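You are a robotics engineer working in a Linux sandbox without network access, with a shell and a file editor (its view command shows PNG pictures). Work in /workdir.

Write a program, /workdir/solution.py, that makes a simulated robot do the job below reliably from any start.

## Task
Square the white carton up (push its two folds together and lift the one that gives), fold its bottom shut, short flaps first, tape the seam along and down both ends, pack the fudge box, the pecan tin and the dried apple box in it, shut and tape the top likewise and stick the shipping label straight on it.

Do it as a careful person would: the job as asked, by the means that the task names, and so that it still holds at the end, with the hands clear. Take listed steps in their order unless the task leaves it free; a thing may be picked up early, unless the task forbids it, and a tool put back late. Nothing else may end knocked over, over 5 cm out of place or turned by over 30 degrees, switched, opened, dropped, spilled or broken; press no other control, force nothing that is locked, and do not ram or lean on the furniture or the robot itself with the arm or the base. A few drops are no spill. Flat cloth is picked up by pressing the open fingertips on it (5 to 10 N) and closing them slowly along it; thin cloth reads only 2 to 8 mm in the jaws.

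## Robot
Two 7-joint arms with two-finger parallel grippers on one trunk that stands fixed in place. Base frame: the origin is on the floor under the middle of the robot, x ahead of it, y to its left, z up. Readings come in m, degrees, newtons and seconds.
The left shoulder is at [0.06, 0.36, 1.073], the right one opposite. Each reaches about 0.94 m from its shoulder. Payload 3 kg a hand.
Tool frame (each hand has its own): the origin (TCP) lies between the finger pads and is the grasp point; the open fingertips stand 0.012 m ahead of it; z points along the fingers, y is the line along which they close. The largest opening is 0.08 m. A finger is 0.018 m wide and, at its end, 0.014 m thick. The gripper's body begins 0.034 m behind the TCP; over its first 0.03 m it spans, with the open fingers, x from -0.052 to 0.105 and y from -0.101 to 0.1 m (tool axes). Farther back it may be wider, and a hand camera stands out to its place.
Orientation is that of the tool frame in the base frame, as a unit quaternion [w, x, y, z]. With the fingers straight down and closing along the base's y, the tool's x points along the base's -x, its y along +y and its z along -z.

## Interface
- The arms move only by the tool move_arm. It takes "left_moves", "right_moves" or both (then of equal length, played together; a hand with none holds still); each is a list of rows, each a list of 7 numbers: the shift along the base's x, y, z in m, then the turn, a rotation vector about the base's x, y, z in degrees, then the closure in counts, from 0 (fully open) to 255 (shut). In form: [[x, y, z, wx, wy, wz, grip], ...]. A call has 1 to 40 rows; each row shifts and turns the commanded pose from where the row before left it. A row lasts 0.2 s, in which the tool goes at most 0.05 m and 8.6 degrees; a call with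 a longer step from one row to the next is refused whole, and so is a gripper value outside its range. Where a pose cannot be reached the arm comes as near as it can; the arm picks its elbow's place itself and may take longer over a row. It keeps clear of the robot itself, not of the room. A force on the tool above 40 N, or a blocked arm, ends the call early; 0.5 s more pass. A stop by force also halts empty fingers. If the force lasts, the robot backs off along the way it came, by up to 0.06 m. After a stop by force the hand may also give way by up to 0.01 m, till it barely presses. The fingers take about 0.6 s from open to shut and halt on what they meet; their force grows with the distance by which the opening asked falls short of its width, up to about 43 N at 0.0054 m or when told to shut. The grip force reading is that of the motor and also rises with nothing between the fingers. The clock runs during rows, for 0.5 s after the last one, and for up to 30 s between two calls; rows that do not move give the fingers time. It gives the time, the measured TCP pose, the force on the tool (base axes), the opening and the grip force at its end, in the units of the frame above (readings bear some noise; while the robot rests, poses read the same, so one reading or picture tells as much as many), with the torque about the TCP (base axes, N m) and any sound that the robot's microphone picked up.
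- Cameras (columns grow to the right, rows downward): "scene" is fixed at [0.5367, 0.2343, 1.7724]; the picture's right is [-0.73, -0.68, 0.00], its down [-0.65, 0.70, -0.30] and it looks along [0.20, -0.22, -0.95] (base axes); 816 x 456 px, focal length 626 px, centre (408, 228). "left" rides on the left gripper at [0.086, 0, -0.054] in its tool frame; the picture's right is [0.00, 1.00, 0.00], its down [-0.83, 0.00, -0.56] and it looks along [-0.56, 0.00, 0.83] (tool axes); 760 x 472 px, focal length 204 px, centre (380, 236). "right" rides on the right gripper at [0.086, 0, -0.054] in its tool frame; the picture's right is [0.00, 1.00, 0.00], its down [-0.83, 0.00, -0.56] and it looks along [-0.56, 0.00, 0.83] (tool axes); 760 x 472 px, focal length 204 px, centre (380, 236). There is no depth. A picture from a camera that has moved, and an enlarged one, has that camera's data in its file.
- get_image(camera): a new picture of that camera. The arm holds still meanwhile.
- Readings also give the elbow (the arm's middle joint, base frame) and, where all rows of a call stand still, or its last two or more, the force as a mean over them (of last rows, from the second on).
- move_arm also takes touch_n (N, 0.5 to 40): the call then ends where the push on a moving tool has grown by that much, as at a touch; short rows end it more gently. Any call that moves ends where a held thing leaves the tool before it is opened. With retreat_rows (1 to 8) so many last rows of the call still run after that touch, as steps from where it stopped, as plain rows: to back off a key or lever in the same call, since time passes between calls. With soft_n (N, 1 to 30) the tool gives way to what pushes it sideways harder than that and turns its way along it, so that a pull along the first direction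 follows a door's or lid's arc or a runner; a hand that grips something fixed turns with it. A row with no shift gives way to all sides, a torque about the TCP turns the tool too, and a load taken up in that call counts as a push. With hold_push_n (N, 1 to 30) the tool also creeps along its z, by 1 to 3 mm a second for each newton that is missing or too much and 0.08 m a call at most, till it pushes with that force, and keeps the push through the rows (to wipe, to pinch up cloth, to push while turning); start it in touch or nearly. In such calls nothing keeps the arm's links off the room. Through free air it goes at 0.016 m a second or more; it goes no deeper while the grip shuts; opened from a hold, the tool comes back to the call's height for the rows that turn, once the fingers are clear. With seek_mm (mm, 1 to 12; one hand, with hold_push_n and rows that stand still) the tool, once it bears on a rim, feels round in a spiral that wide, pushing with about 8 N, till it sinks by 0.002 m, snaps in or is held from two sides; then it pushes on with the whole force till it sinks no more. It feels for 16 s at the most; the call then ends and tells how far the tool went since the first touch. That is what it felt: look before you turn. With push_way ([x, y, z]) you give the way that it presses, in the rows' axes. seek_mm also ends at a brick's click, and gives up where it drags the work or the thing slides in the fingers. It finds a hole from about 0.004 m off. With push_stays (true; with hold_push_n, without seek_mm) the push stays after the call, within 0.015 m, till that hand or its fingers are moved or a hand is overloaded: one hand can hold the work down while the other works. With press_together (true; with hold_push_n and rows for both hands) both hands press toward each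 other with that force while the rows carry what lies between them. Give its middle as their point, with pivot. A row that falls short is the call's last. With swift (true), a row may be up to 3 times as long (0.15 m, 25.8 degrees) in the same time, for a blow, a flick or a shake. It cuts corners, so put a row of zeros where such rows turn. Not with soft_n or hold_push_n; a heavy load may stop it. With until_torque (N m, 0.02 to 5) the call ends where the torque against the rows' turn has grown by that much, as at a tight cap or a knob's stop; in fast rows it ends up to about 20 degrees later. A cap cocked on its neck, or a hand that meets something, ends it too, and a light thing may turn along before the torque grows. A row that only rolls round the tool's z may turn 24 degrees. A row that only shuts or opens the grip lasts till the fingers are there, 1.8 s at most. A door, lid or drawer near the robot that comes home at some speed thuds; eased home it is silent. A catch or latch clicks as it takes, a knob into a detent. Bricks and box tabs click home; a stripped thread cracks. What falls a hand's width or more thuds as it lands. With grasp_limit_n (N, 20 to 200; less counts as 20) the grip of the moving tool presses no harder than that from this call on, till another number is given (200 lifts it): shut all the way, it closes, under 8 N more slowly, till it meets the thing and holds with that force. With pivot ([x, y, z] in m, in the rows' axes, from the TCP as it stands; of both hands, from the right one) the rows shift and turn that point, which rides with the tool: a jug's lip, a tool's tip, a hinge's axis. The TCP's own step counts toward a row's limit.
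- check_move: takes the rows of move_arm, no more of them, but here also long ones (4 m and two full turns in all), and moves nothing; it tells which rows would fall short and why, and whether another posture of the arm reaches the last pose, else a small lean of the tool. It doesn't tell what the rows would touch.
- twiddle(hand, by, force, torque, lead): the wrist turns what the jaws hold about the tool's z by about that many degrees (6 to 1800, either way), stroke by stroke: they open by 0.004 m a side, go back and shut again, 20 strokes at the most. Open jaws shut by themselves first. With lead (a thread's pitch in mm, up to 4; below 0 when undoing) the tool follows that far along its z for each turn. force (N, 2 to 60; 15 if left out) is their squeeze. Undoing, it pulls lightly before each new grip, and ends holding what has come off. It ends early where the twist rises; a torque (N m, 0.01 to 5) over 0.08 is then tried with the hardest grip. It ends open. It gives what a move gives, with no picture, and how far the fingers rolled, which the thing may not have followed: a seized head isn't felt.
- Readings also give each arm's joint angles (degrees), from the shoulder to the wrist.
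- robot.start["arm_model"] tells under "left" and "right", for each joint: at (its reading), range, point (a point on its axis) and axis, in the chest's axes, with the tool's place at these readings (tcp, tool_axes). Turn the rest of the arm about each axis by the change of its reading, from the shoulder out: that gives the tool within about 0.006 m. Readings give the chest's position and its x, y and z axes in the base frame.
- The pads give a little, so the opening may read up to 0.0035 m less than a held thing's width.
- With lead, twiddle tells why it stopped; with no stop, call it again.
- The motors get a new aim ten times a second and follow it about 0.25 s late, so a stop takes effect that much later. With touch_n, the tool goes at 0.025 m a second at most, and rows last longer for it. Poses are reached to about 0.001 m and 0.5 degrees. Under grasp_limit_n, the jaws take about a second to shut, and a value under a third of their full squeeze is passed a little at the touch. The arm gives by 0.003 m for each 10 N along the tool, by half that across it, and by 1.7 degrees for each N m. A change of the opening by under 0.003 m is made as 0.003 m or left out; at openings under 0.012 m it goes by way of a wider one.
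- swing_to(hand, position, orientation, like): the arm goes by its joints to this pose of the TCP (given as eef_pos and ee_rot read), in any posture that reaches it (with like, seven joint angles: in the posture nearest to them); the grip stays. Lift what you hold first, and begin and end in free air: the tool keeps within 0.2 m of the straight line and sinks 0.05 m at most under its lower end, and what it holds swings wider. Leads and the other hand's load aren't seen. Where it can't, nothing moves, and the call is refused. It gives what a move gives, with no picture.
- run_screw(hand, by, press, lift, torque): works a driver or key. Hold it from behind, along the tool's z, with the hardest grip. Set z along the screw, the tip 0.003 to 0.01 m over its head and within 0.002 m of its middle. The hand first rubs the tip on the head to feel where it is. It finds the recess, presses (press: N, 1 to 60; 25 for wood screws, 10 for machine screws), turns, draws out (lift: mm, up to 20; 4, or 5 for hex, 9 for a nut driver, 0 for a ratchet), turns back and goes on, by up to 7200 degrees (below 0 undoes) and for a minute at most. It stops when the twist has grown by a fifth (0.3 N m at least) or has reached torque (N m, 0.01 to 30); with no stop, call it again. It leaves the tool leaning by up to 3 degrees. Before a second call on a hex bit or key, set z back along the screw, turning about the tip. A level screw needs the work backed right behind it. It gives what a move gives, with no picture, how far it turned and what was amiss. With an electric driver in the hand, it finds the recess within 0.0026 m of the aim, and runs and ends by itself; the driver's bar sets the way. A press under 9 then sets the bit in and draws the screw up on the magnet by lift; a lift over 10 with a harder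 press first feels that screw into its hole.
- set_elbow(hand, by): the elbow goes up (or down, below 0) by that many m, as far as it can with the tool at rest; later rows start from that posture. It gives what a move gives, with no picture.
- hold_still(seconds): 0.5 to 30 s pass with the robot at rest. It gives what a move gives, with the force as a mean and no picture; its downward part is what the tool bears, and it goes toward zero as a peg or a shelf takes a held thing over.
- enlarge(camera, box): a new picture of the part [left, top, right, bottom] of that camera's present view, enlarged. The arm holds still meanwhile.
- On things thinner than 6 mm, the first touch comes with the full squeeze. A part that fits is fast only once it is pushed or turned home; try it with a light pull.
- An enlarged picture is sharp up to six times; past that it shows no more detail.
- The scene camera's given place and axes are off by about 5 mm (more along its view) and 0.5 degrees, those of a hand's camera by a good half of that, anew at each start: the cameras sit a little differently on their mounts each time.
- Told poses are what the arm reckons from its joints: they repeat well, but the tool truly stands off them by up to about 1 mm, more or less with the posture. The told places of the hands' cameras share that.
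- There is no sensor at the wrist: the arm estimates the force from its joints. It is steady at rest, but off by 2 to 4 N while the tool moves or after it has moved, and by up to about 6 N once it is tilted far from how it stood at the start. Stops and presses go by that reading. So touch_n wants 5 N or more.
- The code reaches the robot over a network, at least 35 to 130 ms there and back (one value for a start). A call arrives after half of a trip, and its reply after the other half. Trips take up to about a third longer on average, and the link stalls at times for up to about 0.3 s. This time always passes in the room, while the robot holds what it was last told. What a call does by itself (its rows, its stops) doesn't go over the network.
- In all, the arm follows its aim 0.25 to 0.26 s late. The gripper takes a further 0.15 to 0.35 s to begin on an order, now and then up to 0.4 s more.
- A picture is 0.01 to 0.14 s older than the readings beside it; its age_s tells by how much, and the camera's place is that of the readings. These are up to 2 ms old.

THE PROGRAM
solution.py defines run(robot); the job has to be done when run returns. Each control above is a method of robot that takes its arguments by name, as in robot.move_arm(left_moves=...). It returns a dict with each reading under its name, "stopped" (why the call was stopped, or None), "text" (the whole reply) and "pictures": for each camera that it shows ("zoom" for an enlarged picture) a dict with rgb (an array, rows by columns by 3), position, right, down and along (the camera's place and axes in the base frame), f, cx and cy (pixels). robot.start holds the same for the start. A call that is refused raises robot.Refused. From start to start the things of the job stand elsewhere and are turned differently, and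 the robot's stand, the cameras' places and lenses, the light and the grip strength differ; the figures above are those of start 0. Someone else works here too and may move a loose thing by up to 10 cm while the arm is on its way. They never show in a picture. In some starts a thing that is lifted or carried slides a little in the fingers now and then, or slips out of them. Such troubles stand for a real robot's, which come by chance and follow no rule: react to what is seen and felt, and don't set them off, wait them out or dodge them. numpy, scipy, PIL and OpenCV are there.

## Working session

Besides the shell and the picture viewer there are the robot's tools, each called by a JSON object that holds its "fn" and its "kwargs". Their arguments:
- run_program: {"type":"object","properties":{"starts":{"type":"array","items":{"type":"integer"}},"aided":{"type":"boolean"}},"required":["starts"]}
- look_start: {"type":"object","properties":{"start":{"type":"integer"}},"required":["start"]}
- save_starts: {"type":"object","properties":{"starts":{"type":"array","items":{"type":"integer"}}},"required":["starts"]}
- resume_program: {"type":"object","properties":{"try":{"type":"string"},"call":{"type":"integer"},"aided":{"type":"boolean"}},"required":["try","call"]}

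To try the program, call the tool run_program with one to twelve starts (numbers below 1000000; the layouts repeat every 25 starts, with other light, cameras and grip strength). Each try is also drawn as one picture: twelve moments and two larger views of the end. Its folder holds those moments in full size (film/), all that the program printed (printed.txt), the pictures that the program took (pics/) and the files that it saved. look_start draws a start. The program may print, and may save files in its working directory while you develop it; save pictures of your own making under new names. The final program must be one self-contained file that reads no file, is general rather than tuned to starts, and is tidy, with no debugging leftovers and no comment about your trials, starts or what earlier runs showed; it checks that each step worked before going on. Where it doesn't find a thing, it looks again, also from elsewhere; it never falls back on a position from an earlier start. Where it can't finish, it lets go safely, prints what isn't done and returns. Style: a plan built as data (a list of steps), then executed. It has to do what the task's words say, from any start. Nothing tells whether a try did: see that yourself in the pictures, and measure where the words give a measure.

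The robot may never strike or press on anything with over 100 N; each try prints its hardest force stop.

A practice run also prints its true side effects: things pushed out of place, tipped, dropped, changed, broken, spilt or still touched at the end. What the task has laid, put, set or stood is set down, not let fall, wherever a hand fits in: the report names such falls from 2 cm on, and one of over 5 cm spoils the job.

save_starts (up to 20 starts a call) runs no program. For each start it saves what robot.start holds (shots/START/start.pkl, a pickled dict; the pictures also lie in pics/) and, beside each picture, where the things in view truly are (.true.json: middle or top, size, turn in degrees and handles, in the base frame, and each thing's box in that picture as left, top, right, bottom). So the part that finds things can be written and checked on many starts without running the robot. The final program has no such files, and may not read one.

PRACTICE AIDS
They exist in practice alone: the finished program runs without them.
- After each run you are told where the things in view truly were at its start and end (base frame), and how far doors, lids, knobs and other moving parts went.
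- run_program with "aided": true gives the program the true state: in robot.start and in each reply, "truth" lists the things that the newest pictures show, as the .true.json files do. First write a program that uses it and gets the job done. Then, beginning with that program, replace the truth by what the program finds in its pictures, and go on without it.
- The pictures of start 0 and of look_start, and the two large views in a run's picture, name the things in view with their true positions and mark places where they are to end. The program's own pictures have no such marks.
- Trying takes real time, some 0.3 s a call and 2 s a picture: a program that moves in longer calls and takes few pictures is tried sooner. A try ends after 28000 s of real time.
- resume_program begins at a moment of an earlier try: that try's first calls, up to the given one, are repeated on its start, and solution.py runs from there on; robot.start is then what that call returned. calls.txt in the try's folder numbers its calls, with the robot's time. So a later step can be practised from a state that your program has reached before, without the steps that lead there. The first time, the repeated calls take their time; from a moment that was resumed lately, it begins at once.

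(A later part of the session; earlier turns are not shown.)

```bash
cd /workdir && cat src/d_job.py src/e_run.py
```

```text
# ---------------------------------------------------------------- the job

class Job:
    """The steps of the job. Each raises Trouble unless it has worked."""

    def __init__(self, robot):
        self.rig = Rig(robot)
        self.scene = Scene(self.rig)
        self.station = self.gun_home = None

    # -------- getting about and looking

    def travel(self, place, goals, height=0.28, direct=False):
        """Take the hands to their goals over the top of everything."""
        paths = {}
        for hand, goal in goals.items():
            start, goal = self.rig.aim[hand], place.pose(goal)
            paths[hand] = [pose.moved(Z * (height - pose.p[2])) for pose in (start, goal) if pose.p[2] < height - 0.01] + [goal]
        self.rig.fly(BASE, paths, direct)

    def go_home(self, *hands, height=0.2):
        """Take the hands to where they overlook the carton, elbows out."""
        rig = self.rig
        goals = {hand: self.station.pose(HOME[hand]) for hand in hands}
        away = {hand: goal for hand, goal in goals.items() if np.linalg.norm(goal.p - rig.aim[hand].p) > 0.002}
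        if away:
            self.travel(BASE, away, height)
        for hand, goal in away.items():
            posture = rig.arms[hand].solve(goal, ELBOW_OUT, 60, keep_elbow=True)[0]
            if np.abs(rig.joints(hand) - posture).max() > 40:
                rig.swing(hand, posture)

    def lookouts(self):
        """Sets of pictures of the whole table, each from another place."""
        for shift in ((0, 0, 0), (0.05, -0.08, 0), (-0.05, 0.1, 0.05)):
            self.travel(BASE, both(lambda side: SURVEY[side].moved(shift)))
            yield self.scene.look(*HANDS)

    def survey(self):
        scene = self.scene
        for views in self.lookouts():
            scene.chart_table(views)
            if not scene.carton:
                scene.seek_flat_carton(views)
            missing = [name for name in KINDS if name not in scene.places and not scene.seek(name, views)]
            if scene.carton and not missing:
                scene.chart_clutter(views)
                self.station = self.choose_station()
                return
        raise Trouble("not found: " + ", ".join(missing or ["carton"]))

    def search(self, name):
        if not any(self.scene.seek(name, views, anywhere=True) for views in self.lookouts()):
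            raise Trouble(f"the {name} is not to be found")

    def observe(self, *guesses, hands=HANDS):
        """Look at the carton with free hands and tell how it is, starting from guesses."""
        self.go_home(*hands)
        carton, _ = self.scene.fit_carton(self.scene.look(*hands), guesses or [self.scene.carton])
        self.scene.carton = carton
        return carton

    # -------- making room

    def choose_station(self):
        """The place to work on the carton: well on the table, clear of fixed things and within reach."""
        scene = self.scene
        spots = GRID[(GRID[..., 0] > 0.54) & (GRID[..., 0] < 0.82) & (abs(GRID[..., 1] - 0.15) < 0.25)][::3]
        fixed = scene.heights(but=[*GOODS, GUN, "carton"])
        loose = [scene.heights_of(name) for name in (*GOODS, GUN)]
        stretch = np.linalg.norm(spots[:, :2] - self.rig.arms[RIGHT].shoulder[:2], axis=1)
        choices = []
        for yaw in range(-15, 26, 5):
            room = spots[:, None] + WORK_ROOM @ rot(Z, yaw).T
            feet = spots[:, None] + block((-0.095, 0.095), (-END, END), [0]) @ rot(Z, yaw).T
            cost = 60 * np.maximum(0, stretch - 0.79) + 15 * abs(spots[:, 0] - 0.67) + 10 * abs(spots[:, 1] - 0.13) + 0.03 * abs(yaw)
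            cost += 3 * (cells(fixed, room) > room[..., 2]).sum(axis=1) + 500 * cells(depth(~scene.table), feet).max(axis=1)
            cost += sum((cells(chart, room) > room[..., 2]).any(axis=1) for chart in loose)
            choices.append((cost.min(), Place(*spots[cost.argmin(), :2], yaw)))
        return min(choices)[1]

    def in_the_way(self, name, place, chart):
        top = roof(name, place)
        return (cells(chart, top) < top[:, 2] + 0.003).any()

    def make_room(self, points, names):
        """Move those of the things aside that stand where the points are."""
        for name in names:
            if self.in_the_way(name, self.scene.places[name], ceiling(points)):
                self.move_aside(name, points)

    def feasible(self, hand, pose, chart):
        """Whether the hand can take a pose near the table, whose heights the chart gives."""
        points = hand_points(pose)
        return (points[:, 2] > cells(chart, points) + 0.003).all() and self.rig.arms[hand].reaches(pose)

    def grasps(self, name, place, hands, neat, ahead=False):
        """The feasible ways to take a thing, best first, as (hand, pose in the thing's frame).

        Neat ones serve for packing; ahead allows for the open carton that is to stand at the station."""
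        chart = self.scene.heights(but=[name], margin=0.005)
        if name == GUN:
            ways = [GUN_GRASP]
        else:
            if ahead:
                chart[footprint(self.station.point(block((-0.135, 0.135), (-0.2, 0.2), [0])))] = ON_FLAPS
            length, width, height = GOODS[name]
            slants = [(PACKING_TILT, 0, 0)] if neat else [
                (tilt, roll, offset) for roll in (0, 12, -12, 22, -22) for tilt in (PACKING_TILT, 0, 25, 38, -12)
                for offset in sorted({0, (width - length) / 2, (length - width) / 2}, key=abs)]
            ways = [Pose(vec(offset, 0, height - (0 if neat else 0.005)), rot(X, roll) @ reaching(tilt), min(width + 0.022, OPEN))
                    .turned(rot(Z, turn)) for tilt, roll, offset in slants
                    for turn in sorted(range(0, 360, 15 if name == TIN else 180), key=lambda turn: abs(wrap(place.yaw + turn + 20)))]
        return ((hand, way) for way in ways for hand in hands if self.feasible(hand, place.pose(way), chart))

    def free_spot(self, name, hand, grasp, room, near):
        """The nearest place out of the way where the hand can set a thing down and take it again."""
        scene = self.scene
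        room = [self.station.point(WORK_ROOM), room]
        if name != GUN:
            room.append(hand_points(scene.places[GUN].pose(GUN_GRASP)))
        limit, inland = ceiling(np.vstack(room)), depth(scene.table) > 0.02
        limit = cv2.erode(limit, np.ones((5, 5)))
        chart, crowded = (scene.heights(but=[name], margin=margin) for margin in (0.01, 0.01 if name == GUN else 0.04))
        spots = [Place(x, y, near.yaw + turn) for x, y, _ in GRID[::4, ::4][(inland & (crowded == 0))[::4, ::4]]
                 for turn in ((0, 20, -20, 40) if name == GUN else range(-90, 91, 30))]
        for spot in sorted(spots, key=lambda spot: spot.distance(near) + 0.001 * abs(spot.yaw - near.yaw)):
            top = roof(name, spot)
            if (cells(inland, top).mean() > 0.93 and not cells(crowded, top).any() and not self.in_the_way(name, spot, limit)
                    and self.feasible(hand, spot.pose(grasp), chart)
                    and any(self.rig.arms[hand].slack(spot.pose(way)) > 0.02 for _, way in self.grasps(name, spot, [hand], True, True))):
                return spot
        raise Trouble(f"there is no room for the {name}")

    def move_aside(self, name, room=np.empty((0, 3))):
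        hand, grasp = self.approach(name, neat=False)
        spot = self.free_spot(name, hand, grasp, room, self.scene.places[name])
        self.take(name, hand, grasp)
        self.set_down(name, hand, grasp, spot)
        self.go_home(hand)

    # -------- taking and setting down

    def approach(self, name, neat):
        """Hover over a thing that is seen to lie still; give the hand and its grasp, or None if there is none."""
        for _ in range(4):
            place = self.scene.places[name]
            choice = next(self.grasps(name, place, [LEFT] if name == GUN else [RIGHT, LEFT], neat), None)
            if not choice and neat:
                return None
            if not choice:
                raise Trouble(f"the {name} can't be reached")
            hand, grasp = choice
            if hand == LEFT and place.y < self.station.y + 0.15:
                self.travel(BASE, {RIGHT: SURVEY[RIGHT].moved((-0.15, -0.2, 0))})
            self.travel(place, {hand: grasp.moved(0.11 * Z).jaws(OPEN)}, direct=name == GUN)
            if not self.scene.seek(name, self.scene.look(hand)):
                self.search(name)
            seen = self.scene.places[name]
            turn = wrap(seen.yaw - place.yaw, KINDS[name].period)
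            if seen.distance(place) < 0.02 and abs(turn) < 15:
                self.scene.places[name] = seen._replace(yaw=place.yaw + turn)
                return choice
        raise Trouble(f"the {name} does not stay in its place")

    def check_held(self, name, hand):
        width = 0.022 if name == GUN else GOODS[name][1]
        if abs(self.rig.opening(hand) - width) > 0.008:
            raise Trouble(f"the {name} is not in the hand")

    def take(self, name, hand, grasp):
        rig, place = self.rig, self.scene.places[name]
        if name == GUN:
            self.gun_home = self.gun_home or place
        rig.move(place, {hand: [grasp.moved(0.05 * Z), grasp.moved(0.02 * Z), grasp.moved(0.008 * Z), grasp]}, 0.02)
        rig.grip([hand], 0, grasp_limit_n=200 if name == GUN else 20)
        self.check_held(name, hand)
        rig.shift(hand, 0.02 * Z, 0.01)

    def set_down(self, name, hand, grasp, spot):
        """Carry what is held just over the other things and stand it on the table."""
        rig, held = self.rig, grasp.jaws(0)
        way = np.linspace(rig.aim[hand].p, spot.pose(grasp).p, 40)
        clear = cells(self.scene.heights(but=[name], margin=0.06), way).max() + 0.03
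        self.travel(spot, {hand: held.moved(0.02 * Z)}, grasp.p[2] + clear, name == GUN)
        self.check_held(name, hand)
        rig.move(spot, {hand: [held.moved(0.0015 * Z)]}, 0.005)
        rig.grip([hand], grasp.w)
        self.scene.places[name] = spot
        rig.move(spot, {hand: [grasp.moved(0.03 * Z), grasp.moved(0.11 * Z)]}, 0.03)

    # -------- squaring and turning the carton

    def squaring_place(self):
        """The best place to square the carton at, and the room that it takes there and on the way there."""
        scene, start = self.scene, self.scene.carton.place
        stages = [squaring(2, 0, 0.022), squaring(40, 0.14), squaring(90, 0.14)]
        sheet = lattice(((-0.127, 0.127), (-FOLD, FOLD), (0, 0)), 0.015)
        needs = [sheet] + [hand_points(pose) for stage in stages for pose in stage.values()]
        if start.yaw < -90:
            needs += [sheet @ rot(Z, turn) for turn in range(15, 180, 15)]
        needs = np.vstack(needs)
        needs = needs[needs[:, 2] < 0.08]
        charts = [(40, scene.heights(but=[*GOODS, GUN, "carton"]))] + [(2, scene.heights_of(name)) for name in (*GOODS, GUN)]
        offside = depth(depth(scene.table) < 0.03)

        def room(place):
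            way = [start.toward(place._replace(yaw=start.yaw), part).point(sheet) for part in (0.5, 1)]
            return np.vstack([place.point(needs), *way])

        def cost(place):
            points = room(place)
            slack = min(self.rig.arms[RIGHT].slack(place.pose(stage[RIGHT])) for stage in stages)
            hits = [weight * min(1, (cells(chart, points) > points[:, 2]).sum() / weight) for weight, chart in charts]
            return (sum(hits) + 300 * max(0, 0.015 - slack) + 15 * max(0, 0.68 - place.x) + (place != start) + 5 * place.distance(start)
                    + 300 * cells(offside, place.point(block([-0.05], (-0.18, FOLD), [0]))).max())

        shifts = [(x, y) for x in sweep(-0.1, 0.1, 0.02) for y in sweep(-0.1, 0.14, 0.02)]
        yaws = {wrap(start.yaw, 180), self.station.yaw}
        best = min([start] + [Place(start.x + x, start.y + y, yaw) for x, y in shifts for yaw in yaws],
                   key=lambda place: cost(place) + 100 * (place.yaw < -90))
        return best, room(best)

    def drag(self, goal):
        """Press on the flat carton and slide it to the goal."""
        rig, carton = self.rig, self.scene.carton
        start = carton.place
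        between_ = goal._replace(yaw=start.yaw)
        path = [start.pose(DRAGGING)] + [between_._replace(yaw=yaw).pose(DRAGGING) for yaw in sweep(start.yaw, goal.yaw, 4)]
        self.travel(start, {LEFT: DRAGGING.moved(0.025 * Z)}, 0.14)
        rig.move(start, {LEFT: [DRAGGING]}, 0.004)
        rig.move(BASE, {LEFT: path}, 0.01)
        rig.shift(LEFT, 0.03 * Z, 0.01)
        self.observe(carton.at(goal), carton.at(start.toward(goal, 0.7)))

    def clear_table(self):
        """Move aside what would be in the way of the work, and the carton to where both its folds are free."""
        for _ in range(3):
            goal, room = self.squaring_place()
            wanted = np.vstack([room, self.station.point(WORK_ROOM)])
            for name in sorted(GOODS, key=lambda name: -GOODS[name][2]):
                place = self.scene.places[name]
                if self.in_the_way(name, place, ceiling(wanted)) or not any(self.grasps(name, place, HANDS, True, True)):
                    self.move_aside(name, wanted)
            self.make_room(room, [GUN])
            if goal == self.scene.carton.place:
                return
            self.drag(goal)

    def square_up(self):
        """Push the folds together, lift the right one, and fold a short flap in to keep the carton square."""
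        rig, carton = self.rig, self.scene.carton
        shear = carton.shear if carton.shear > 10 else 2
        place = carton.place.shifted(0, WIDTH / 2 * (cos(shear) - 1))
        slide = float(np.clip(WIDTH / 2 - place.local(self.station.point((0, 0, 0)))[1], 0.08, 0.14))
        ready = squaring(shear, 0, 0.022)
        stages = [squaring(angle, slide) for angle in [shear, *RISE[RISE[:, 0] > shear + 3, 0]]]
        self.travel(place, both(lambda side: ready[side].moved(0.02 * Z)), 0.14)
        rig.move(place, both(lambda side: [ready[side]]), 0.005)
        rig.move(place, both(lambda side: [stage[side] for stage in stages[:3]]), 0.003)
        rig.move(place, both(lambda side: [stage[side] for stage in stages[2:]]), 0.007, 3.5)
        rig.grip([RIGHT], 0.07)
        rig.shift(RIGHT, -0.009 * Z, 0.002)
        place = place.shifted(0, WIDTH / 2 - slide)
        rig.move(place, {LEFT: [tip_at(vec(0, 0.14, 0.06), lean(LEFT, 60), PAD, 0.03), locking(0, 0.03), locking(0, 0.004)]}, 0.02)
        rig.move(place, {LEFT: [locking(angle) for angle in sweep(0, 110, 5)]}, 0.007)
        rig.move(place, {LEFT: [locking(angle) for angle in sweep(105, 30, 15)] + [locking(30, 0.04)]}, 0.02)
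        rig.move(place, {RIGHT: [tip_at(vec(0, -0.125, 0.175), lean(RIGHT, 20), PAD, 0.07)]}, 0.01)
        if self.observe(carton.at(place, shear=85, left=50)).shear < 72:
            raise Trouble("the carton has not stayed square")

    def stand_up(self):
        """Take the lying carton by its upper flap and stand it at the station, mouth up."""
< truncated lines 276-301 >
...- carton.shear, 0, 0, 0, 0, ON_BOTTOM, True)
        if not self.observe(lying).lying:
            raise Trouble("the carton has not turned over")

    def spin(self):
        """Turn the shut carton end for end, in two quarter turns."""
        rig, carton = self.rig, self.scene.carton
        place, rim = carton.place, carton.rim
        total = 180 + self.station.yaw - carton.yaw
        for first, last, half, offset in ((0, 90, SIDE, 0.085), (0, total - 90, END, 0.052)):
            def at(side, angle, gap=0, lift=0, half=half, offset=offset):
                return nudging(side, rim, angle, half, offset, gap).moved(lift * Z)

            rig.fly(place, both(lambda side: [at(side, first, 0.015, 0.06)]))
            rig.move(place, both(lambda side: [at(side, first, 0.015)]), 0.02)
            rig.move(place, both(lambda side: [at(side, angle) for angle in sweep(first, last, 5)]), 0.012)
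            rig.move(place, both(lambda side: [at(side, last, 0.012), at(side, last, 0.015, 0.06)]), 0.02)
        self.observe(carton._replace(yaw=self.station.yaw))

    # -------- flaps

    def check_pinched(self, hand):
        if not 0.0015 < self.rig.opening(hand) < 0.007:
            raise Trouble("the flap is not between the fingers")

    def fold_short_flaps(self):
        """Fold both short flaps in and leave the left hand holding them down."""
        rig, carton = self.rig, self.scene.carton
        place, rim = carton.place, carton.rim
        start = {LEFT: carton.left, RIGHT: carton.right}
        ready = both(lambda side: pushing_in(side, rim, start[side], 0.008 if start[side] < -20 else 0.014))
        rig.fly(place, both(lambda side: [ready[side].moved((0, side * 0.035, 0.08))]))
        rig.move(place, both(lambda side: [ready[side].moved((0, side * 0.035, 0.008)), ready[side]]), 0.03)
        together = abs(start[LEFT] - start[RIGHT]) < 30
        for sides in [HANDS] if together else [[side] for side in sorted(HANDS, key=start.get, reverse=True)]:
            count = len(sweep(start[sides[0]], 103, 8))
            rig.move(place, {side: [pushing_in(side, rim, angle) for angle in np.linspace(start[side], 103, count)]
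                             + [pushing_in(side, rim, 103, -0.006)] for side in sides}, 0.008)
        rig.move(place, {LEFT: [pushing_in(LEFT, rim, angle, 0.004) for angle in (90, 60)]
                         + [tip_at(vec(0, 0.13, rim + 0.09), lean(LEFT, 60), PAD, 0.05)]}, 0.02)
        place = self.observe(carton._replace(left=58, right=105), hands=[LEFT]).place
        rig.fly(place, {LEFT: [bridging(rim, 0.07, 0.11), bridging(rim, 0.02, 0.06)]})
        rig.move(place, {LEFT: [bridging(rim, 0.016, 0.04), bridging(rim, 0.004, 0.015), bridging(rim, 0, -0.004)]}, 0.008)
        rig.move(place, {RIGHT: [pushing_in(RIGHT, rim, 90, 0.01), tip_at(vec(-0.02, -0.15, rim + 0.045), lean(RIGHT, 70), PAD, 0.05)]}, 0.02)
        self.observe(self.scene.carton._replace(left=90, right=90), hands=[RIGHT])

    def fold_long_flaps(self):
        """Crease both long flaps in over the short ones, which then stay under them."""
        rig, carton = self.rig, self.scene.carton
        place, tilt = carton.place, 85 if carton.rim == ON_FLAPS else 72

        def pinch(side, angle):
            rig.fly(place, {side: [pinching(side, carton, angle, 0.05, tilt, 0.06).moved(0.04 * Z),
                                   pinching(side, carton, angle, 0.05, tilt, 0.04)]})
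            rig.move(place, {side: [pinching(side, carton, angle, 0.05, tilt)]}, 0.02)
            rig.grip([side], 0, grasp_limit_n=200)
            self.check_pinched(side)

        def bend(sides, first, last, step=5):
            rig.move(place, {side: [pinching(side, carton, angle, 0, tilt) for angle in sweep(first, last, step)] for side in sides}, 0.015)

        pinch(RIGHT, carton.near)
        bend([RIGHT], carton.near, 40)
        rig.move(BASE, {LEFT: [rig.aim[LEFT].backed(0.11).jaws(0.05)]}, 0.03)
        bend([RIGHT], 40, 75)
        rig.fly(place, {LEFT: [tip_at(vec(0.05, 0.17, carton.rim + 0.13), lean(LEFT, 60), PAD, 0.05)]})
        pinch(LEFT, carton.far)
        bend([LEFT], carton.far, 78)
        bend(HANDS, 70, 42, 8)
        rig.grip(HANDS, 0.03)
        rig.move(place, both(lambda side: [pinching(side, carton, 42, 0.03, tilt, 0.045)]), 0.02)
        carton = self.observe(carton._replace(near=40, far=36))
        if min(carton.near, carton.far) < 20:
            raise Trouble("the long flaps have not stayed folded")

    def spread_flaps(self):
        """Crease all four flaps outward so that a hand fits in."""
        rig, carton = self.rig, self.scene.carton
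        place, rim = carton.place, carton.rim
        rig.fly(place, both(lambda side: [pushing_out(side, rim, 0, 0.015).moved(0.05 * Z)]))
        rig.move(place, both(lambda side: [pushing_out(side, rim, 0, 0.012)]), 0.02)
        rig.move(place, both(lambda side: [pushing_out(side, rim, angle) for angle in sweep(0, 120, 6)]), 0.008)
        rig.move(place, both(lambda side: [pushing_out(side, rim, angle) for angle in sweep(105, 60, 15)]
                             + [pushing_out(side, rim, 50, 0.05)]), 0.02)
        carton = self.observe(carton._replace(left=-64, right=-64))
        place = carton.place
        reachable = [angle for angle in range(-60, -35, 5) if rig.arms[LEFT].slack(place.pose(pinching(LEFT, carton, angle, 0, 72))) > 0.02]
        peak = {LEFT: min(reachable, default=-35), RIGHT: -72}
        rig.fly(place, both(lambda side: [pinching(side, carton, 0, 0.04, 72, 0.04).moved(0.07 * Z)]))
        rig.move(place, both(lambda side: [pinching(side, carton, 0, 0.04, 72, 0.03).moved(0.03 * Z), pinching(side, carton, 0, 0.04, 72)]), 0.02)
        rig.grip(HANDS, 0, grasp_limit_n=200)
        for side in HANDS:
            self.check_pinched(side)
        parts = [*sweep(0, 1, 0.08), *sweep(0.85, 0.5, 0.12)]
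        rig.move(place, both(lambda side: [pinching(side, carton, part * peak[side], 0, 72) for part in parts]), 0.015)
        rig.grip(HANDS, 0.03)
        rig.move(place, both(lambda side: [pinching(side, carton, peak[side] / 2, 0.03, 72, out).moved(lift * Z)
                                           for out, lift in ((0.04, 0.01), (0.06, 0.1))]), 0.02)
        carton = self.observe(carton._replace(near=peak[RIGHT] / 2, far=peak[LEFT] / 2))
        if max(carton[4:8]) > -12:
            raise Trouble("the flaps have not stayed open")

    # -------- taping

    def hold_shut(self):
        """Bring both long flaps down with the right hand and press the carton onto the table."""
        rig, carton = self.rig, self.scene.carton
        place, rim = carton.place, carton.rim
        if min(carton.near, carton.far) < 75:
            rig.fly(place, {RIGHT: [holding(rim, 0.1, OPEN, 0.04), holding(rim, 0.075, OPEN)]})
            rig.move(place, {RIGHT: [holding(rim, 0.056, OPEN)]}, 0.008)
            path = [holding(rim, 0.066 * cos(angle) + BOARD * sin(angle), WIDTH - 0.132 * sin(min(90, angle + 6)) + 2 * BOARD * cos(angle + 6))
                    for angle in range(38, 91, 4)]
        else:
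            rig.fly(place, {RIGHT: [holding(rim, 0.06, 0.018), holding(rim, 0.02, 0.018)]})
            path = []
        rig.move(place, {RIGHT: path + [holding(rim, -0.004, 0.018)]}, 0.003)
        rig.shift(RIGHT, float(np.clip(rig.give(RIGHT)[2] - 0.009, -0.005, 0.005)) * Z, 0.003)
        self.observe(carton._replace(near=90, far=90, left=90, right=90), hands=[LEFT])

    def feel(self, place, poses, direction, force):
        """Step the left hand through the poses till the push on it has grown by the force; give that pose's index."""
        rig, direction = self.rig, rot(Z, place.yaw) @ direction
        least = math.inf
        for index, pose in enumerate(poses):
            rig.move(place, {LEFT: [pose]}, 0.003)
            least = min(least, rig.force(LEFT) @ direction)
            if rig.force(LEFT) @ direction > least + force:
                return index
        raise Trouble("the roller has not met the carton")

    def roll_tape(self, grasp):
        """Roll tape from past the middle of the seam to its left end and down the wall, and cut it."""
        rig, carton = self.rig, self.scene.carton
        place, rim = carton.place, carton.rim

        def at(y, z, slant):
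            return rolling(grasp, y, rim + z, slant)

        rig.fly(place, {LEFT: [at(0.2, 0.12, 40)]}, direct=True)
        rig.limber(LEFT, place, [at(-0.008, 0.012, 38), at(0.106, 0.012, 50), at(0.125, -0.045, 65), at(0.13, -0.045, 28), at(0.17, -0.045, 28)])
        rig.move(place, {LEFT: [at(-0.008, 0.06, 38), at(-0.008, 0.028, 38)]})
        heights = sweep(0.023, 0.001, 0.002)
        z = heights[self.feel(place, [at(-0.008, z, 38) for z in heights], Z, 6)]
        rig.move(place, {LEFT: [at(0.07, z, 38), at(0.106, z, 50)]}, 0.006, 4)
        corner = [at(END + 0.0145 * sin(angle), z - 0.009 * (1 - cos(angle)), 50 + angle / 6) for angle in range(0, 91, 15)]
        rig.move(place, {LEFT: corner + [at(END + 0.017, z - 0.014, 65)]}, 0.004, 4)
        ys = sweep(END + 0.015, END, 0.0015)
        y = ys[self.feel(place, [at(y, z - 0.014, 65) for y in ys], Y, 2.5)]
        rig.move(place, {LEFT: [at(y, -0.045, 65)]}, 0.005)
        rig.move(place, {LEFT: [at(y + max(0, 0.02 * sin(47 - slant)), -0.045, slant) for slant in (50, 42, 35, 28)]}, 0.01, 3)
        rig.move(place, {LEFT: [at(0.17, -0.045, 28)]}, 0.008)
        rig.move(place, {LEFT: [at(0.25, 0.1, 30)]}, 0.04)

    def tape_half(self, last=False):
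        """Hold the flaps shut and tape the left half of the seam and the left end."""
        rig, scene = self.rig, self.scene
        self.hold_shut()
        hand, grasp = self.approach(GUN, neat=False)
        spot = self.gun_home if last else scene.places[GUN]
        if not last and self.in_the_way(GUN, spot, ceiling(self.station.point(WORK_ROOM))):
            spot = self.free_spot(GUN, hand, grasp, np.empty((0, 3)), spot)
        self.take(GUN, hand, grasp)
        carried = self.station.shifted(0.08, 0.38, -60).pose(grasp.jaws(0).moved(0.28 * Z))
        self.travel(BASE, {LEFT: carried}, 0.2, direct=True)
        self.roll_tape(grasp)
        rig.shift(RIGHT, 0.025 * Z, 0.008)
        self.go_home(RIGHT)
        rig.fly(BASE, {LEFT: [carried]}, direct=True)
        self.set_down(GUN, hand, grasp, spot)
        self.observe()

    # -------- packing and labelling

    def pack(self, name):
        rig, scene = self.rig, self.scene
        choice = self.approach(name, neat=True)
        if not choice:
            self.move_aside(name)
            choice = self.approach(name, neat=True)
        hand, grasp = choice
        self.take(name, hand, grasp)
        (y, floor, dip), (_, width, height) = SLOTS[name], GOODS[name]
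        place = scene.carton.place
        down = Pose(vec(-0.014, y, floor + height * cos(dip) + width / 2 * abs(sin(dip))), rot(X, dip) @ reaching(PACKING_TILT), 0)
        self.travel(place, {hand: down.moved((-0.005, 0, 0.27 - down.p[2]))}, 0.27)
        self.check_held(name, hand)
        rig.move(place, {hand: [down.moved(0.02 * Z)]}, 0.02)
        rig.move(place, {hand: [down]}, 0.005)
        rig.grip([hand], width + 0.012)
        del scene.places[name]
        rig.move(place, {hand: [down.jaws(width + 0.012).moved(lift * Z) for lift in (0.015, 0.27 - down.p[2])]}, 0.03)
        if hand == LEFT or not any(other in scene.places for other in GOODS):
            self.observe()
        else:
            rig.fly(place, {RIGHT: [Pose(vec(-0.1, -0.25, 0.3), reaching(PACKING_TILT), OPEN)]})
            self.observe(hands=[LEFT])

    def label(self):
        rig, scene = self.rig, self.scene
        edge, top = LABEL[0][0], LABEL[2][0]
        self.travel(scene.places[FEEDER], {RIGHT: nipping(edge - 0.04, top + 0.15, 38, OPEN)})
        if not scene.seek(FEEDER, scene.look(RIGHT)):
            self.search(FEEDER)
        feeder = scene.places[FEEDER]
        rig.move(feeder, {RIGHT: [nipping(edge - 0.02, top + 0.007, 38, 0.024)]}, 0.03)
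        rig.move(feeder, {RIGHT: [nipping(edge + 0.001, top + 0.007, 38, 0.024)]}, 0.005)
        rig.grip([RIGHT], 0)
        rig.move(feeder, {RIGHT: [nipping(edge + x, top + z, 38, 0) for x, z in ((-0.01, 0.02), (-0.03, 0.05), (-0.05, 0.09))]}, 0.007)
        place = scene.carton.place.shifted(-0.03, 0.015, 90)
        lid = ON_BOTTOM + 0.0015
        self.travel(place, {RIGHT: nipping(-0.035, lid + 0.1, 35, 0)})
        rig.move(place, {RIGHT: [nipping(x, lid + z, 35, 0) for x, z in ((-0.035, 0.078), (-0.055, 0.05), (-0.062, 0.03), (-0.065, 0.02))]}, 0.004)

        def dab(x, z, opening=0.035):
            return tip_at(vec(x, 0, lid + z), rot(Z, -90) @ lean(LEFT, 40), -PAD, opening)

        rig.fly(place, {LEFT: [dab(0.06, 0.1), dab(0.025, 0.02)]})
        rig.move(place, {LEFT: [dab(0.025, -0.003), dab(0.025, 0.008), dab(-0.005, 0.008), dab(-0.005, -0.003)]}, 0.005)
        rig.move(place, {RIGHT: [nipping(-0.065, lid + 0.024, 35, 0.016)]})
        rig.move(place, {RIGHT: [nipping(-0.1, lid + 0.024, 35, 0.016)]}, 0.003)
        rig.move(place, {RIGHT: [nipping(-0.2, lid + 0.1, 35, 0.016)]}, 0.03)
        self.go_home(RIGHT)
        for opening, xs in ((0.04, sweep(-0.005, -0.07, 0.022)), (0.004, sweep(-0.07, 0.03, 0.025))):
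            rig.move(place, {LEFT: [dab(x, z, opening) for x in xs for z in (0.012, 0.012, -0.003, -0.003, 0.012)]}, 0.013)
        self.observe()


Step = namedtuple("Step", "what action arguments", defaults=[()])
PLAN = [
    Step("find the things", Job.survey),
    Step("make room", Job.clear_table),
    Step("square the carton up", Job.square_up),
    Step("stand it bottom up", Job.stand_up),
    Step("fold the bottom's short flaps", Job.fold_short_flaps),
    Step("fold the bottom's long flaps", Job.fold_long_flaps),
    Step("tape one half of the bottom", Job.tape_half),
    Step("turn the carton round", Job.spin),
    Step("tape the other half of the bottom", Job.tape_half),
    Step("lay the carton on its side", Job.lay_down),
    Step("stand it on its bottom", Job.stand_up),
    Step("spread the top flaps", Job.spread_flaps),
    *(Step(f"pack the {name}", Job.pack, (name,)) for name in GOODS),
    Step("fold the top's short flaps", Job.fold_short_flaps),
    Step("fold the top's long flaps", Job.fold_long_flaps),
    Step("tape one half of the top", Job.tape_half),
    Step("turn the carton round again", Job.spin),
    Step("tape the other half of the top", Job.tape_half, (True,)),
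    Step("stick the label on", Job.label),
]


def run(robot):
    job = Job(robot)
    for index, step in enumerate(PLAN):
        try:
            step.action(job, *step.arguments)
        except (Trouble, robot.Refused) as trouble:
            print(f"Could not {step.what}: {trouble}.")
            print("Not done: " + "; ".join(later.what for later in PLAN[index:]) + ".")
            return
    print("The carton is packed, taped and labelled.")
```

```bash
cd /workdir; cat mk.py; cat dev/hook.py
```

```text
import sys,glob,pickle,base64,py_compile,os
cfg={k:eval(v) for k,v in(a.split('=') for a in sys.argv[1:] if '=' in a)}
s=''.join(open(f).read() for f in sorted(glob.glob('src/*.py')))
if 'final' not in sys.argv:
    if 'run' in cfg:
        d=glob.glob(f"runs/{cfg['run']:03d}_start{cfg.get('s','*')}")[0];n,start,state=pickle.load(open(f"{d}/ck_{cfg['first']}.pkl",'rb'))
        cfg.update(call=n,start=base64.b64encode(pickle.dumps(start)),state=state);print('resume',os.path.basename(d),'call',n)
    s+='\nCFG='+repr(cfg)+'\n'+open('dev/truth.py').read()+(open('dev/extra.py').read() if 'extra' in sys.argv else '')+open('dev/hook.py').read()
open('solution.py','w').write(s);py_compile.compile('solution.py',doraise=True)


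# ================================================================ development hook
import builtins,pickle,base64,zlib,time,traceback,inspect
np.set_printoptions(precision=3,suppress=True,linewidth=170)
_log=open('log.txt','w');_trace=open('trace.txt','w')
def print(*a,**k): builtins.print(*a,file=_log,flush=True);builtins.print('##',*a,file=_trace,flush=True)
def I(v): return '['+' '.join(f'{x:.0f}' for x in v)+']'
ROWS=[]
class Spy:
    def __init__(s,robot): s.r=robot;s.start=robot.start;s.Refused=robot.Refused;s.T={};s.n=CFG.get('call',0);s.clock=0;s.last=robot.start
    def __getattr__(s,name):
        def call(**k):
            r=getattr(s.r,name)(**k);s.n+=1
            if name in('move_arm','swing_to','hold_still','set_elbow'):
                ROWS.append((name,k,{q:v for q,v in s.last.items() if q[:4] in('left','righ')},{q:v for q,v in r.items() if q[:4] in('left','righ','cloc')}));s.T={};s.last=r;s.clock=r['clock']
                who=[f'{f.function}:{f.lineno}' for f in inspect.stack(0) if hasattr(Job,f.function)][:2]
                t=f"{s.n} {r['clock']:.0f}s {name[:2]} {'<'.join(who)}"
                for h in('left','right'):
                    if h+'_moves' in k or k.get('hand')==h or np.linalg.norm(r[h+'_force'])>7:
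                        t+=f" |{h[0]} p{I((np.array(r[h+'_eef_pos'])-TABLE_TOP)*1000)} w{r[h+'_gripper_width']*1000:.1f} F{I(r[h+'_force'])} q{I(r[h+'_joint angles'])}"
                extra=r['text'].split('clock')[0].strip()
                builtins.print(t,extra[:200],file=_trace,flush=True)
                if r['stopped'] or max(np.linalg.norm(r[h+'_force'])*(h+'_moves' in k) for h in('left','right'))>CFG.get('fmax',28): print('   !',t,r['stopped'] or '')
                if 'sound' in r['text']: print('   sound',s.n,who,[l for l in r['text'].split('\n') if 'sound' in l])
            for t in r.get('truth') or []:
                if name in('get_image','enlarge'): s.T[t['name']]=t
            return r
        return call
def plain(x):
    if isinstance(x,(Place,Carton,Pose)): return ('@'+type(x).__name__,tuple(x))
    if isinstance(x,dict): return {k:plain(v) for k,v in x.items() if k not in('pictures','truth')}
    return x
def rich(x):
    if isinstance(x,tuple) and x and isinstance(x[0],str) and x[0][0]=='@': return globals()[x[0][1:]](*x[1])
    if isinstance(x,dict): return {k:rich(v) for k,v in x.items()}
    return x
def scene_state(sc): return plain({k:v for k,v in vars(sc).items() if k!='rig'})
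_init=View.__init__
def _view(s,picture,*a): _init(s,picture,*a);s.raw=(picture,*a)
View.__init__=_view
def save(sc,what,views,*args):
    spy=sc.rig.robot;raw=[({**v.raw[0],'rgb':cv2.imencode('.png',v.raw[0]['rgb'])[1]},*v.raw[1:]) for v in views]
    cams=[getattr(v,'camera',None) for v in views]
    open(f'see_{spy.n:03d}_{what}.pk','wb').write(zlib.compress(pickle.dumps((STEP[0],scene_state(sc),raw,cams,[plain(a) for a in args],spy.T)),1))
_look=Scene.look
def look(sc,*cams):
    V=_look(sc,*cams)
    for v,c in zip(V,cams): v.camera=c
    return V
Scene.look=look
_seek=Scene.seek
def seek(sc,name,views,*a,**k):
    save(sc,name.split()[0],views,name);ok=_seek(sc,name,views,*a,**k);P=true_places(sc.rig.robot.T).get(name)
    if P is None: print(f'    see {name}',ok and np.array(sc.places[name]));return ok
    bad=not ok
    if ok:
        p=sc.places[name];e=np.r_[P.local(p.point((0,0,0)))[:2]*1000,wrap(p.yaw-P.yaw,KINDS[name].period)];bad=abs(e).max()>CFG.get('tol',9)
    print(f'    see {sc.rig.robot.n} {name}',I(e) if ok else 'MISSED','BAD'*int(bad))
    if CFG.get('truth')==1 or(CFG.get('truth') and bad): sc.places[name]=P._replace(yaw=wrap(P.yaw,KINDS[name].period));ok=True
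    return ok
Scene.seek=seek
def compare(sc,c,extra=''):
    spy=sc.rig.robot;t=true_carton(spy.T,c)
    if t is None: print('    carton',spy.n,np.array(c[:3]),I(c[3:8]),extra);return c
    e=np.r_[t.place.local(c.place.point((0,0,0)))[:2]*1000,np.array(c[2:8])-t[2:8]];bad=abs(e[:2]).max()>CFG.get('tol',9)-3 or abs(e[2])>3 or abs(e[3])>8 or abs(e[4:]).max()>25 or t.lying!=c.lying
    print('    carton',spy.n,np.array(t[:3]),I(t[3:8]),'lying'*t.lying,'err',I(e),extra,'BAD'*int(bad))
    return t if CFG.get('truth')==1 or(CFG.get('truth') and bad) else c
_fit=Scene.fit_carton;_flat=Scene.seek_flat_carton;QUIET=[0];STEP=[0]
def fit(sc,views,guesses,*a,**k):
    if not QUIET[0]: save(sc,'carton',views,*guesses)
    c,m=_fit(sc,views,guesses,*a,**k)
    return (c,m) if QUIET[0] else (compare(sc,c,np.round(m,2)),m)
def flat(sc,views):
    save(sc,'flat',views);QUIET[0]=1;ok=_flat(sc,views);QUIET[0]=0
    if not ok:
        print('    flat carton MISSED')
        if not CFG.get('truth'): return ok
        sc.carton=Carton(0,0,0,2,0,0,0,0,ON_FLAPS,True)
    sc.carton=compare(sc,sc.carton);return True
Scene.fit_carton=fit;Scene.seek_flat_carton=flat
def zoom(job,half=.3):
    spy=job.rig.robot
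    if not hasattr(job.rig,'sc'): job.rig.sc={k:v for k,v in spy.get_image(camera='scene')['pictures']['scene'].items() if k!='rgb'}
    pic=job.rig.sc;d=job.scene.carton.place.point((0,0,.1))+TABLE_TOP-pic['position'];z=d@pic['along']
    u,v=pic['cx']+pic['f']*(d@pic['right'])/z,pic['cy']+pic['f']*(d@pic['down'])/z;W,H=2*pic['cx'],2*pic['cy']
    w=min(pic['f']*half/z,W/2);h=w*H/W;u=np.clip(u,w,W-w);v=np.clip(v,h,H-h);spy.enlarge(camera='scene',box=[int(u-w),int(v-h),int(u+w),int(v+h)])
def traced(index,step):
    def action(job,*a):
        spy=job.rig.robot;STEP[0]=index
        if index<CFG.get('first',0): return
        if CFG.get('state'):
            J,S,R=map(rich,pickle.loads(zlib.decompress(base64.b64decode(CFG.pop('state')))))
            vars(job).update(J);vars(job.scene).update(S);vars(job.rig).update(R)
        if index>CFG.get('last',99)+1: return
        st=(plain({k:v for k,v in vars(job).items() if k not in('rig','scene')}),scene_state(job.scene),plain({k:v for k,v in vars(job.rig).items() if k not in('robot','arms')}))
        pickle.dump((spy.n,plain(START[0]),base64.b64encode(zlib.compress(pickle.dumps(st)))),open(f'ck_{index}.pkl','wb'))
        if index>CFG.get('last',99): return
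        print(f'{index} {step.what} @{spy.n} {spy.clock:.0f}s')
        try: return step.action(job,*a)
        except Exception as e: print('   TROUBLE',spy.n,repr(e) if isinstance(e,Trouble) else traceback.format_exc()[-700:]);raise
        finally:
            if job.scene.carton and CFG.get('zoom',1): zoom(job)
    return step._replace(action=action)
PLAN[:]=[traced(i,s) for i,s in enumerate(PLAN)]
_run=run;START=[0]
def run(robot):
    spy=Spy(robot)
    if CFG.get('start'): spy.start=pickle.loads(base64.b64decode(CFG['start']))
    START[0]=spy.start
    try: _run(spy)
    except Exception: print(traceback.format_exc()[-900:]);builtins.print('EXC')
    pickle.dump((plain(spy.start),ROWS),open('rows.pkl','wb'))
    print(f'end @{spy.n} {spy.clock:.0f}s')
```

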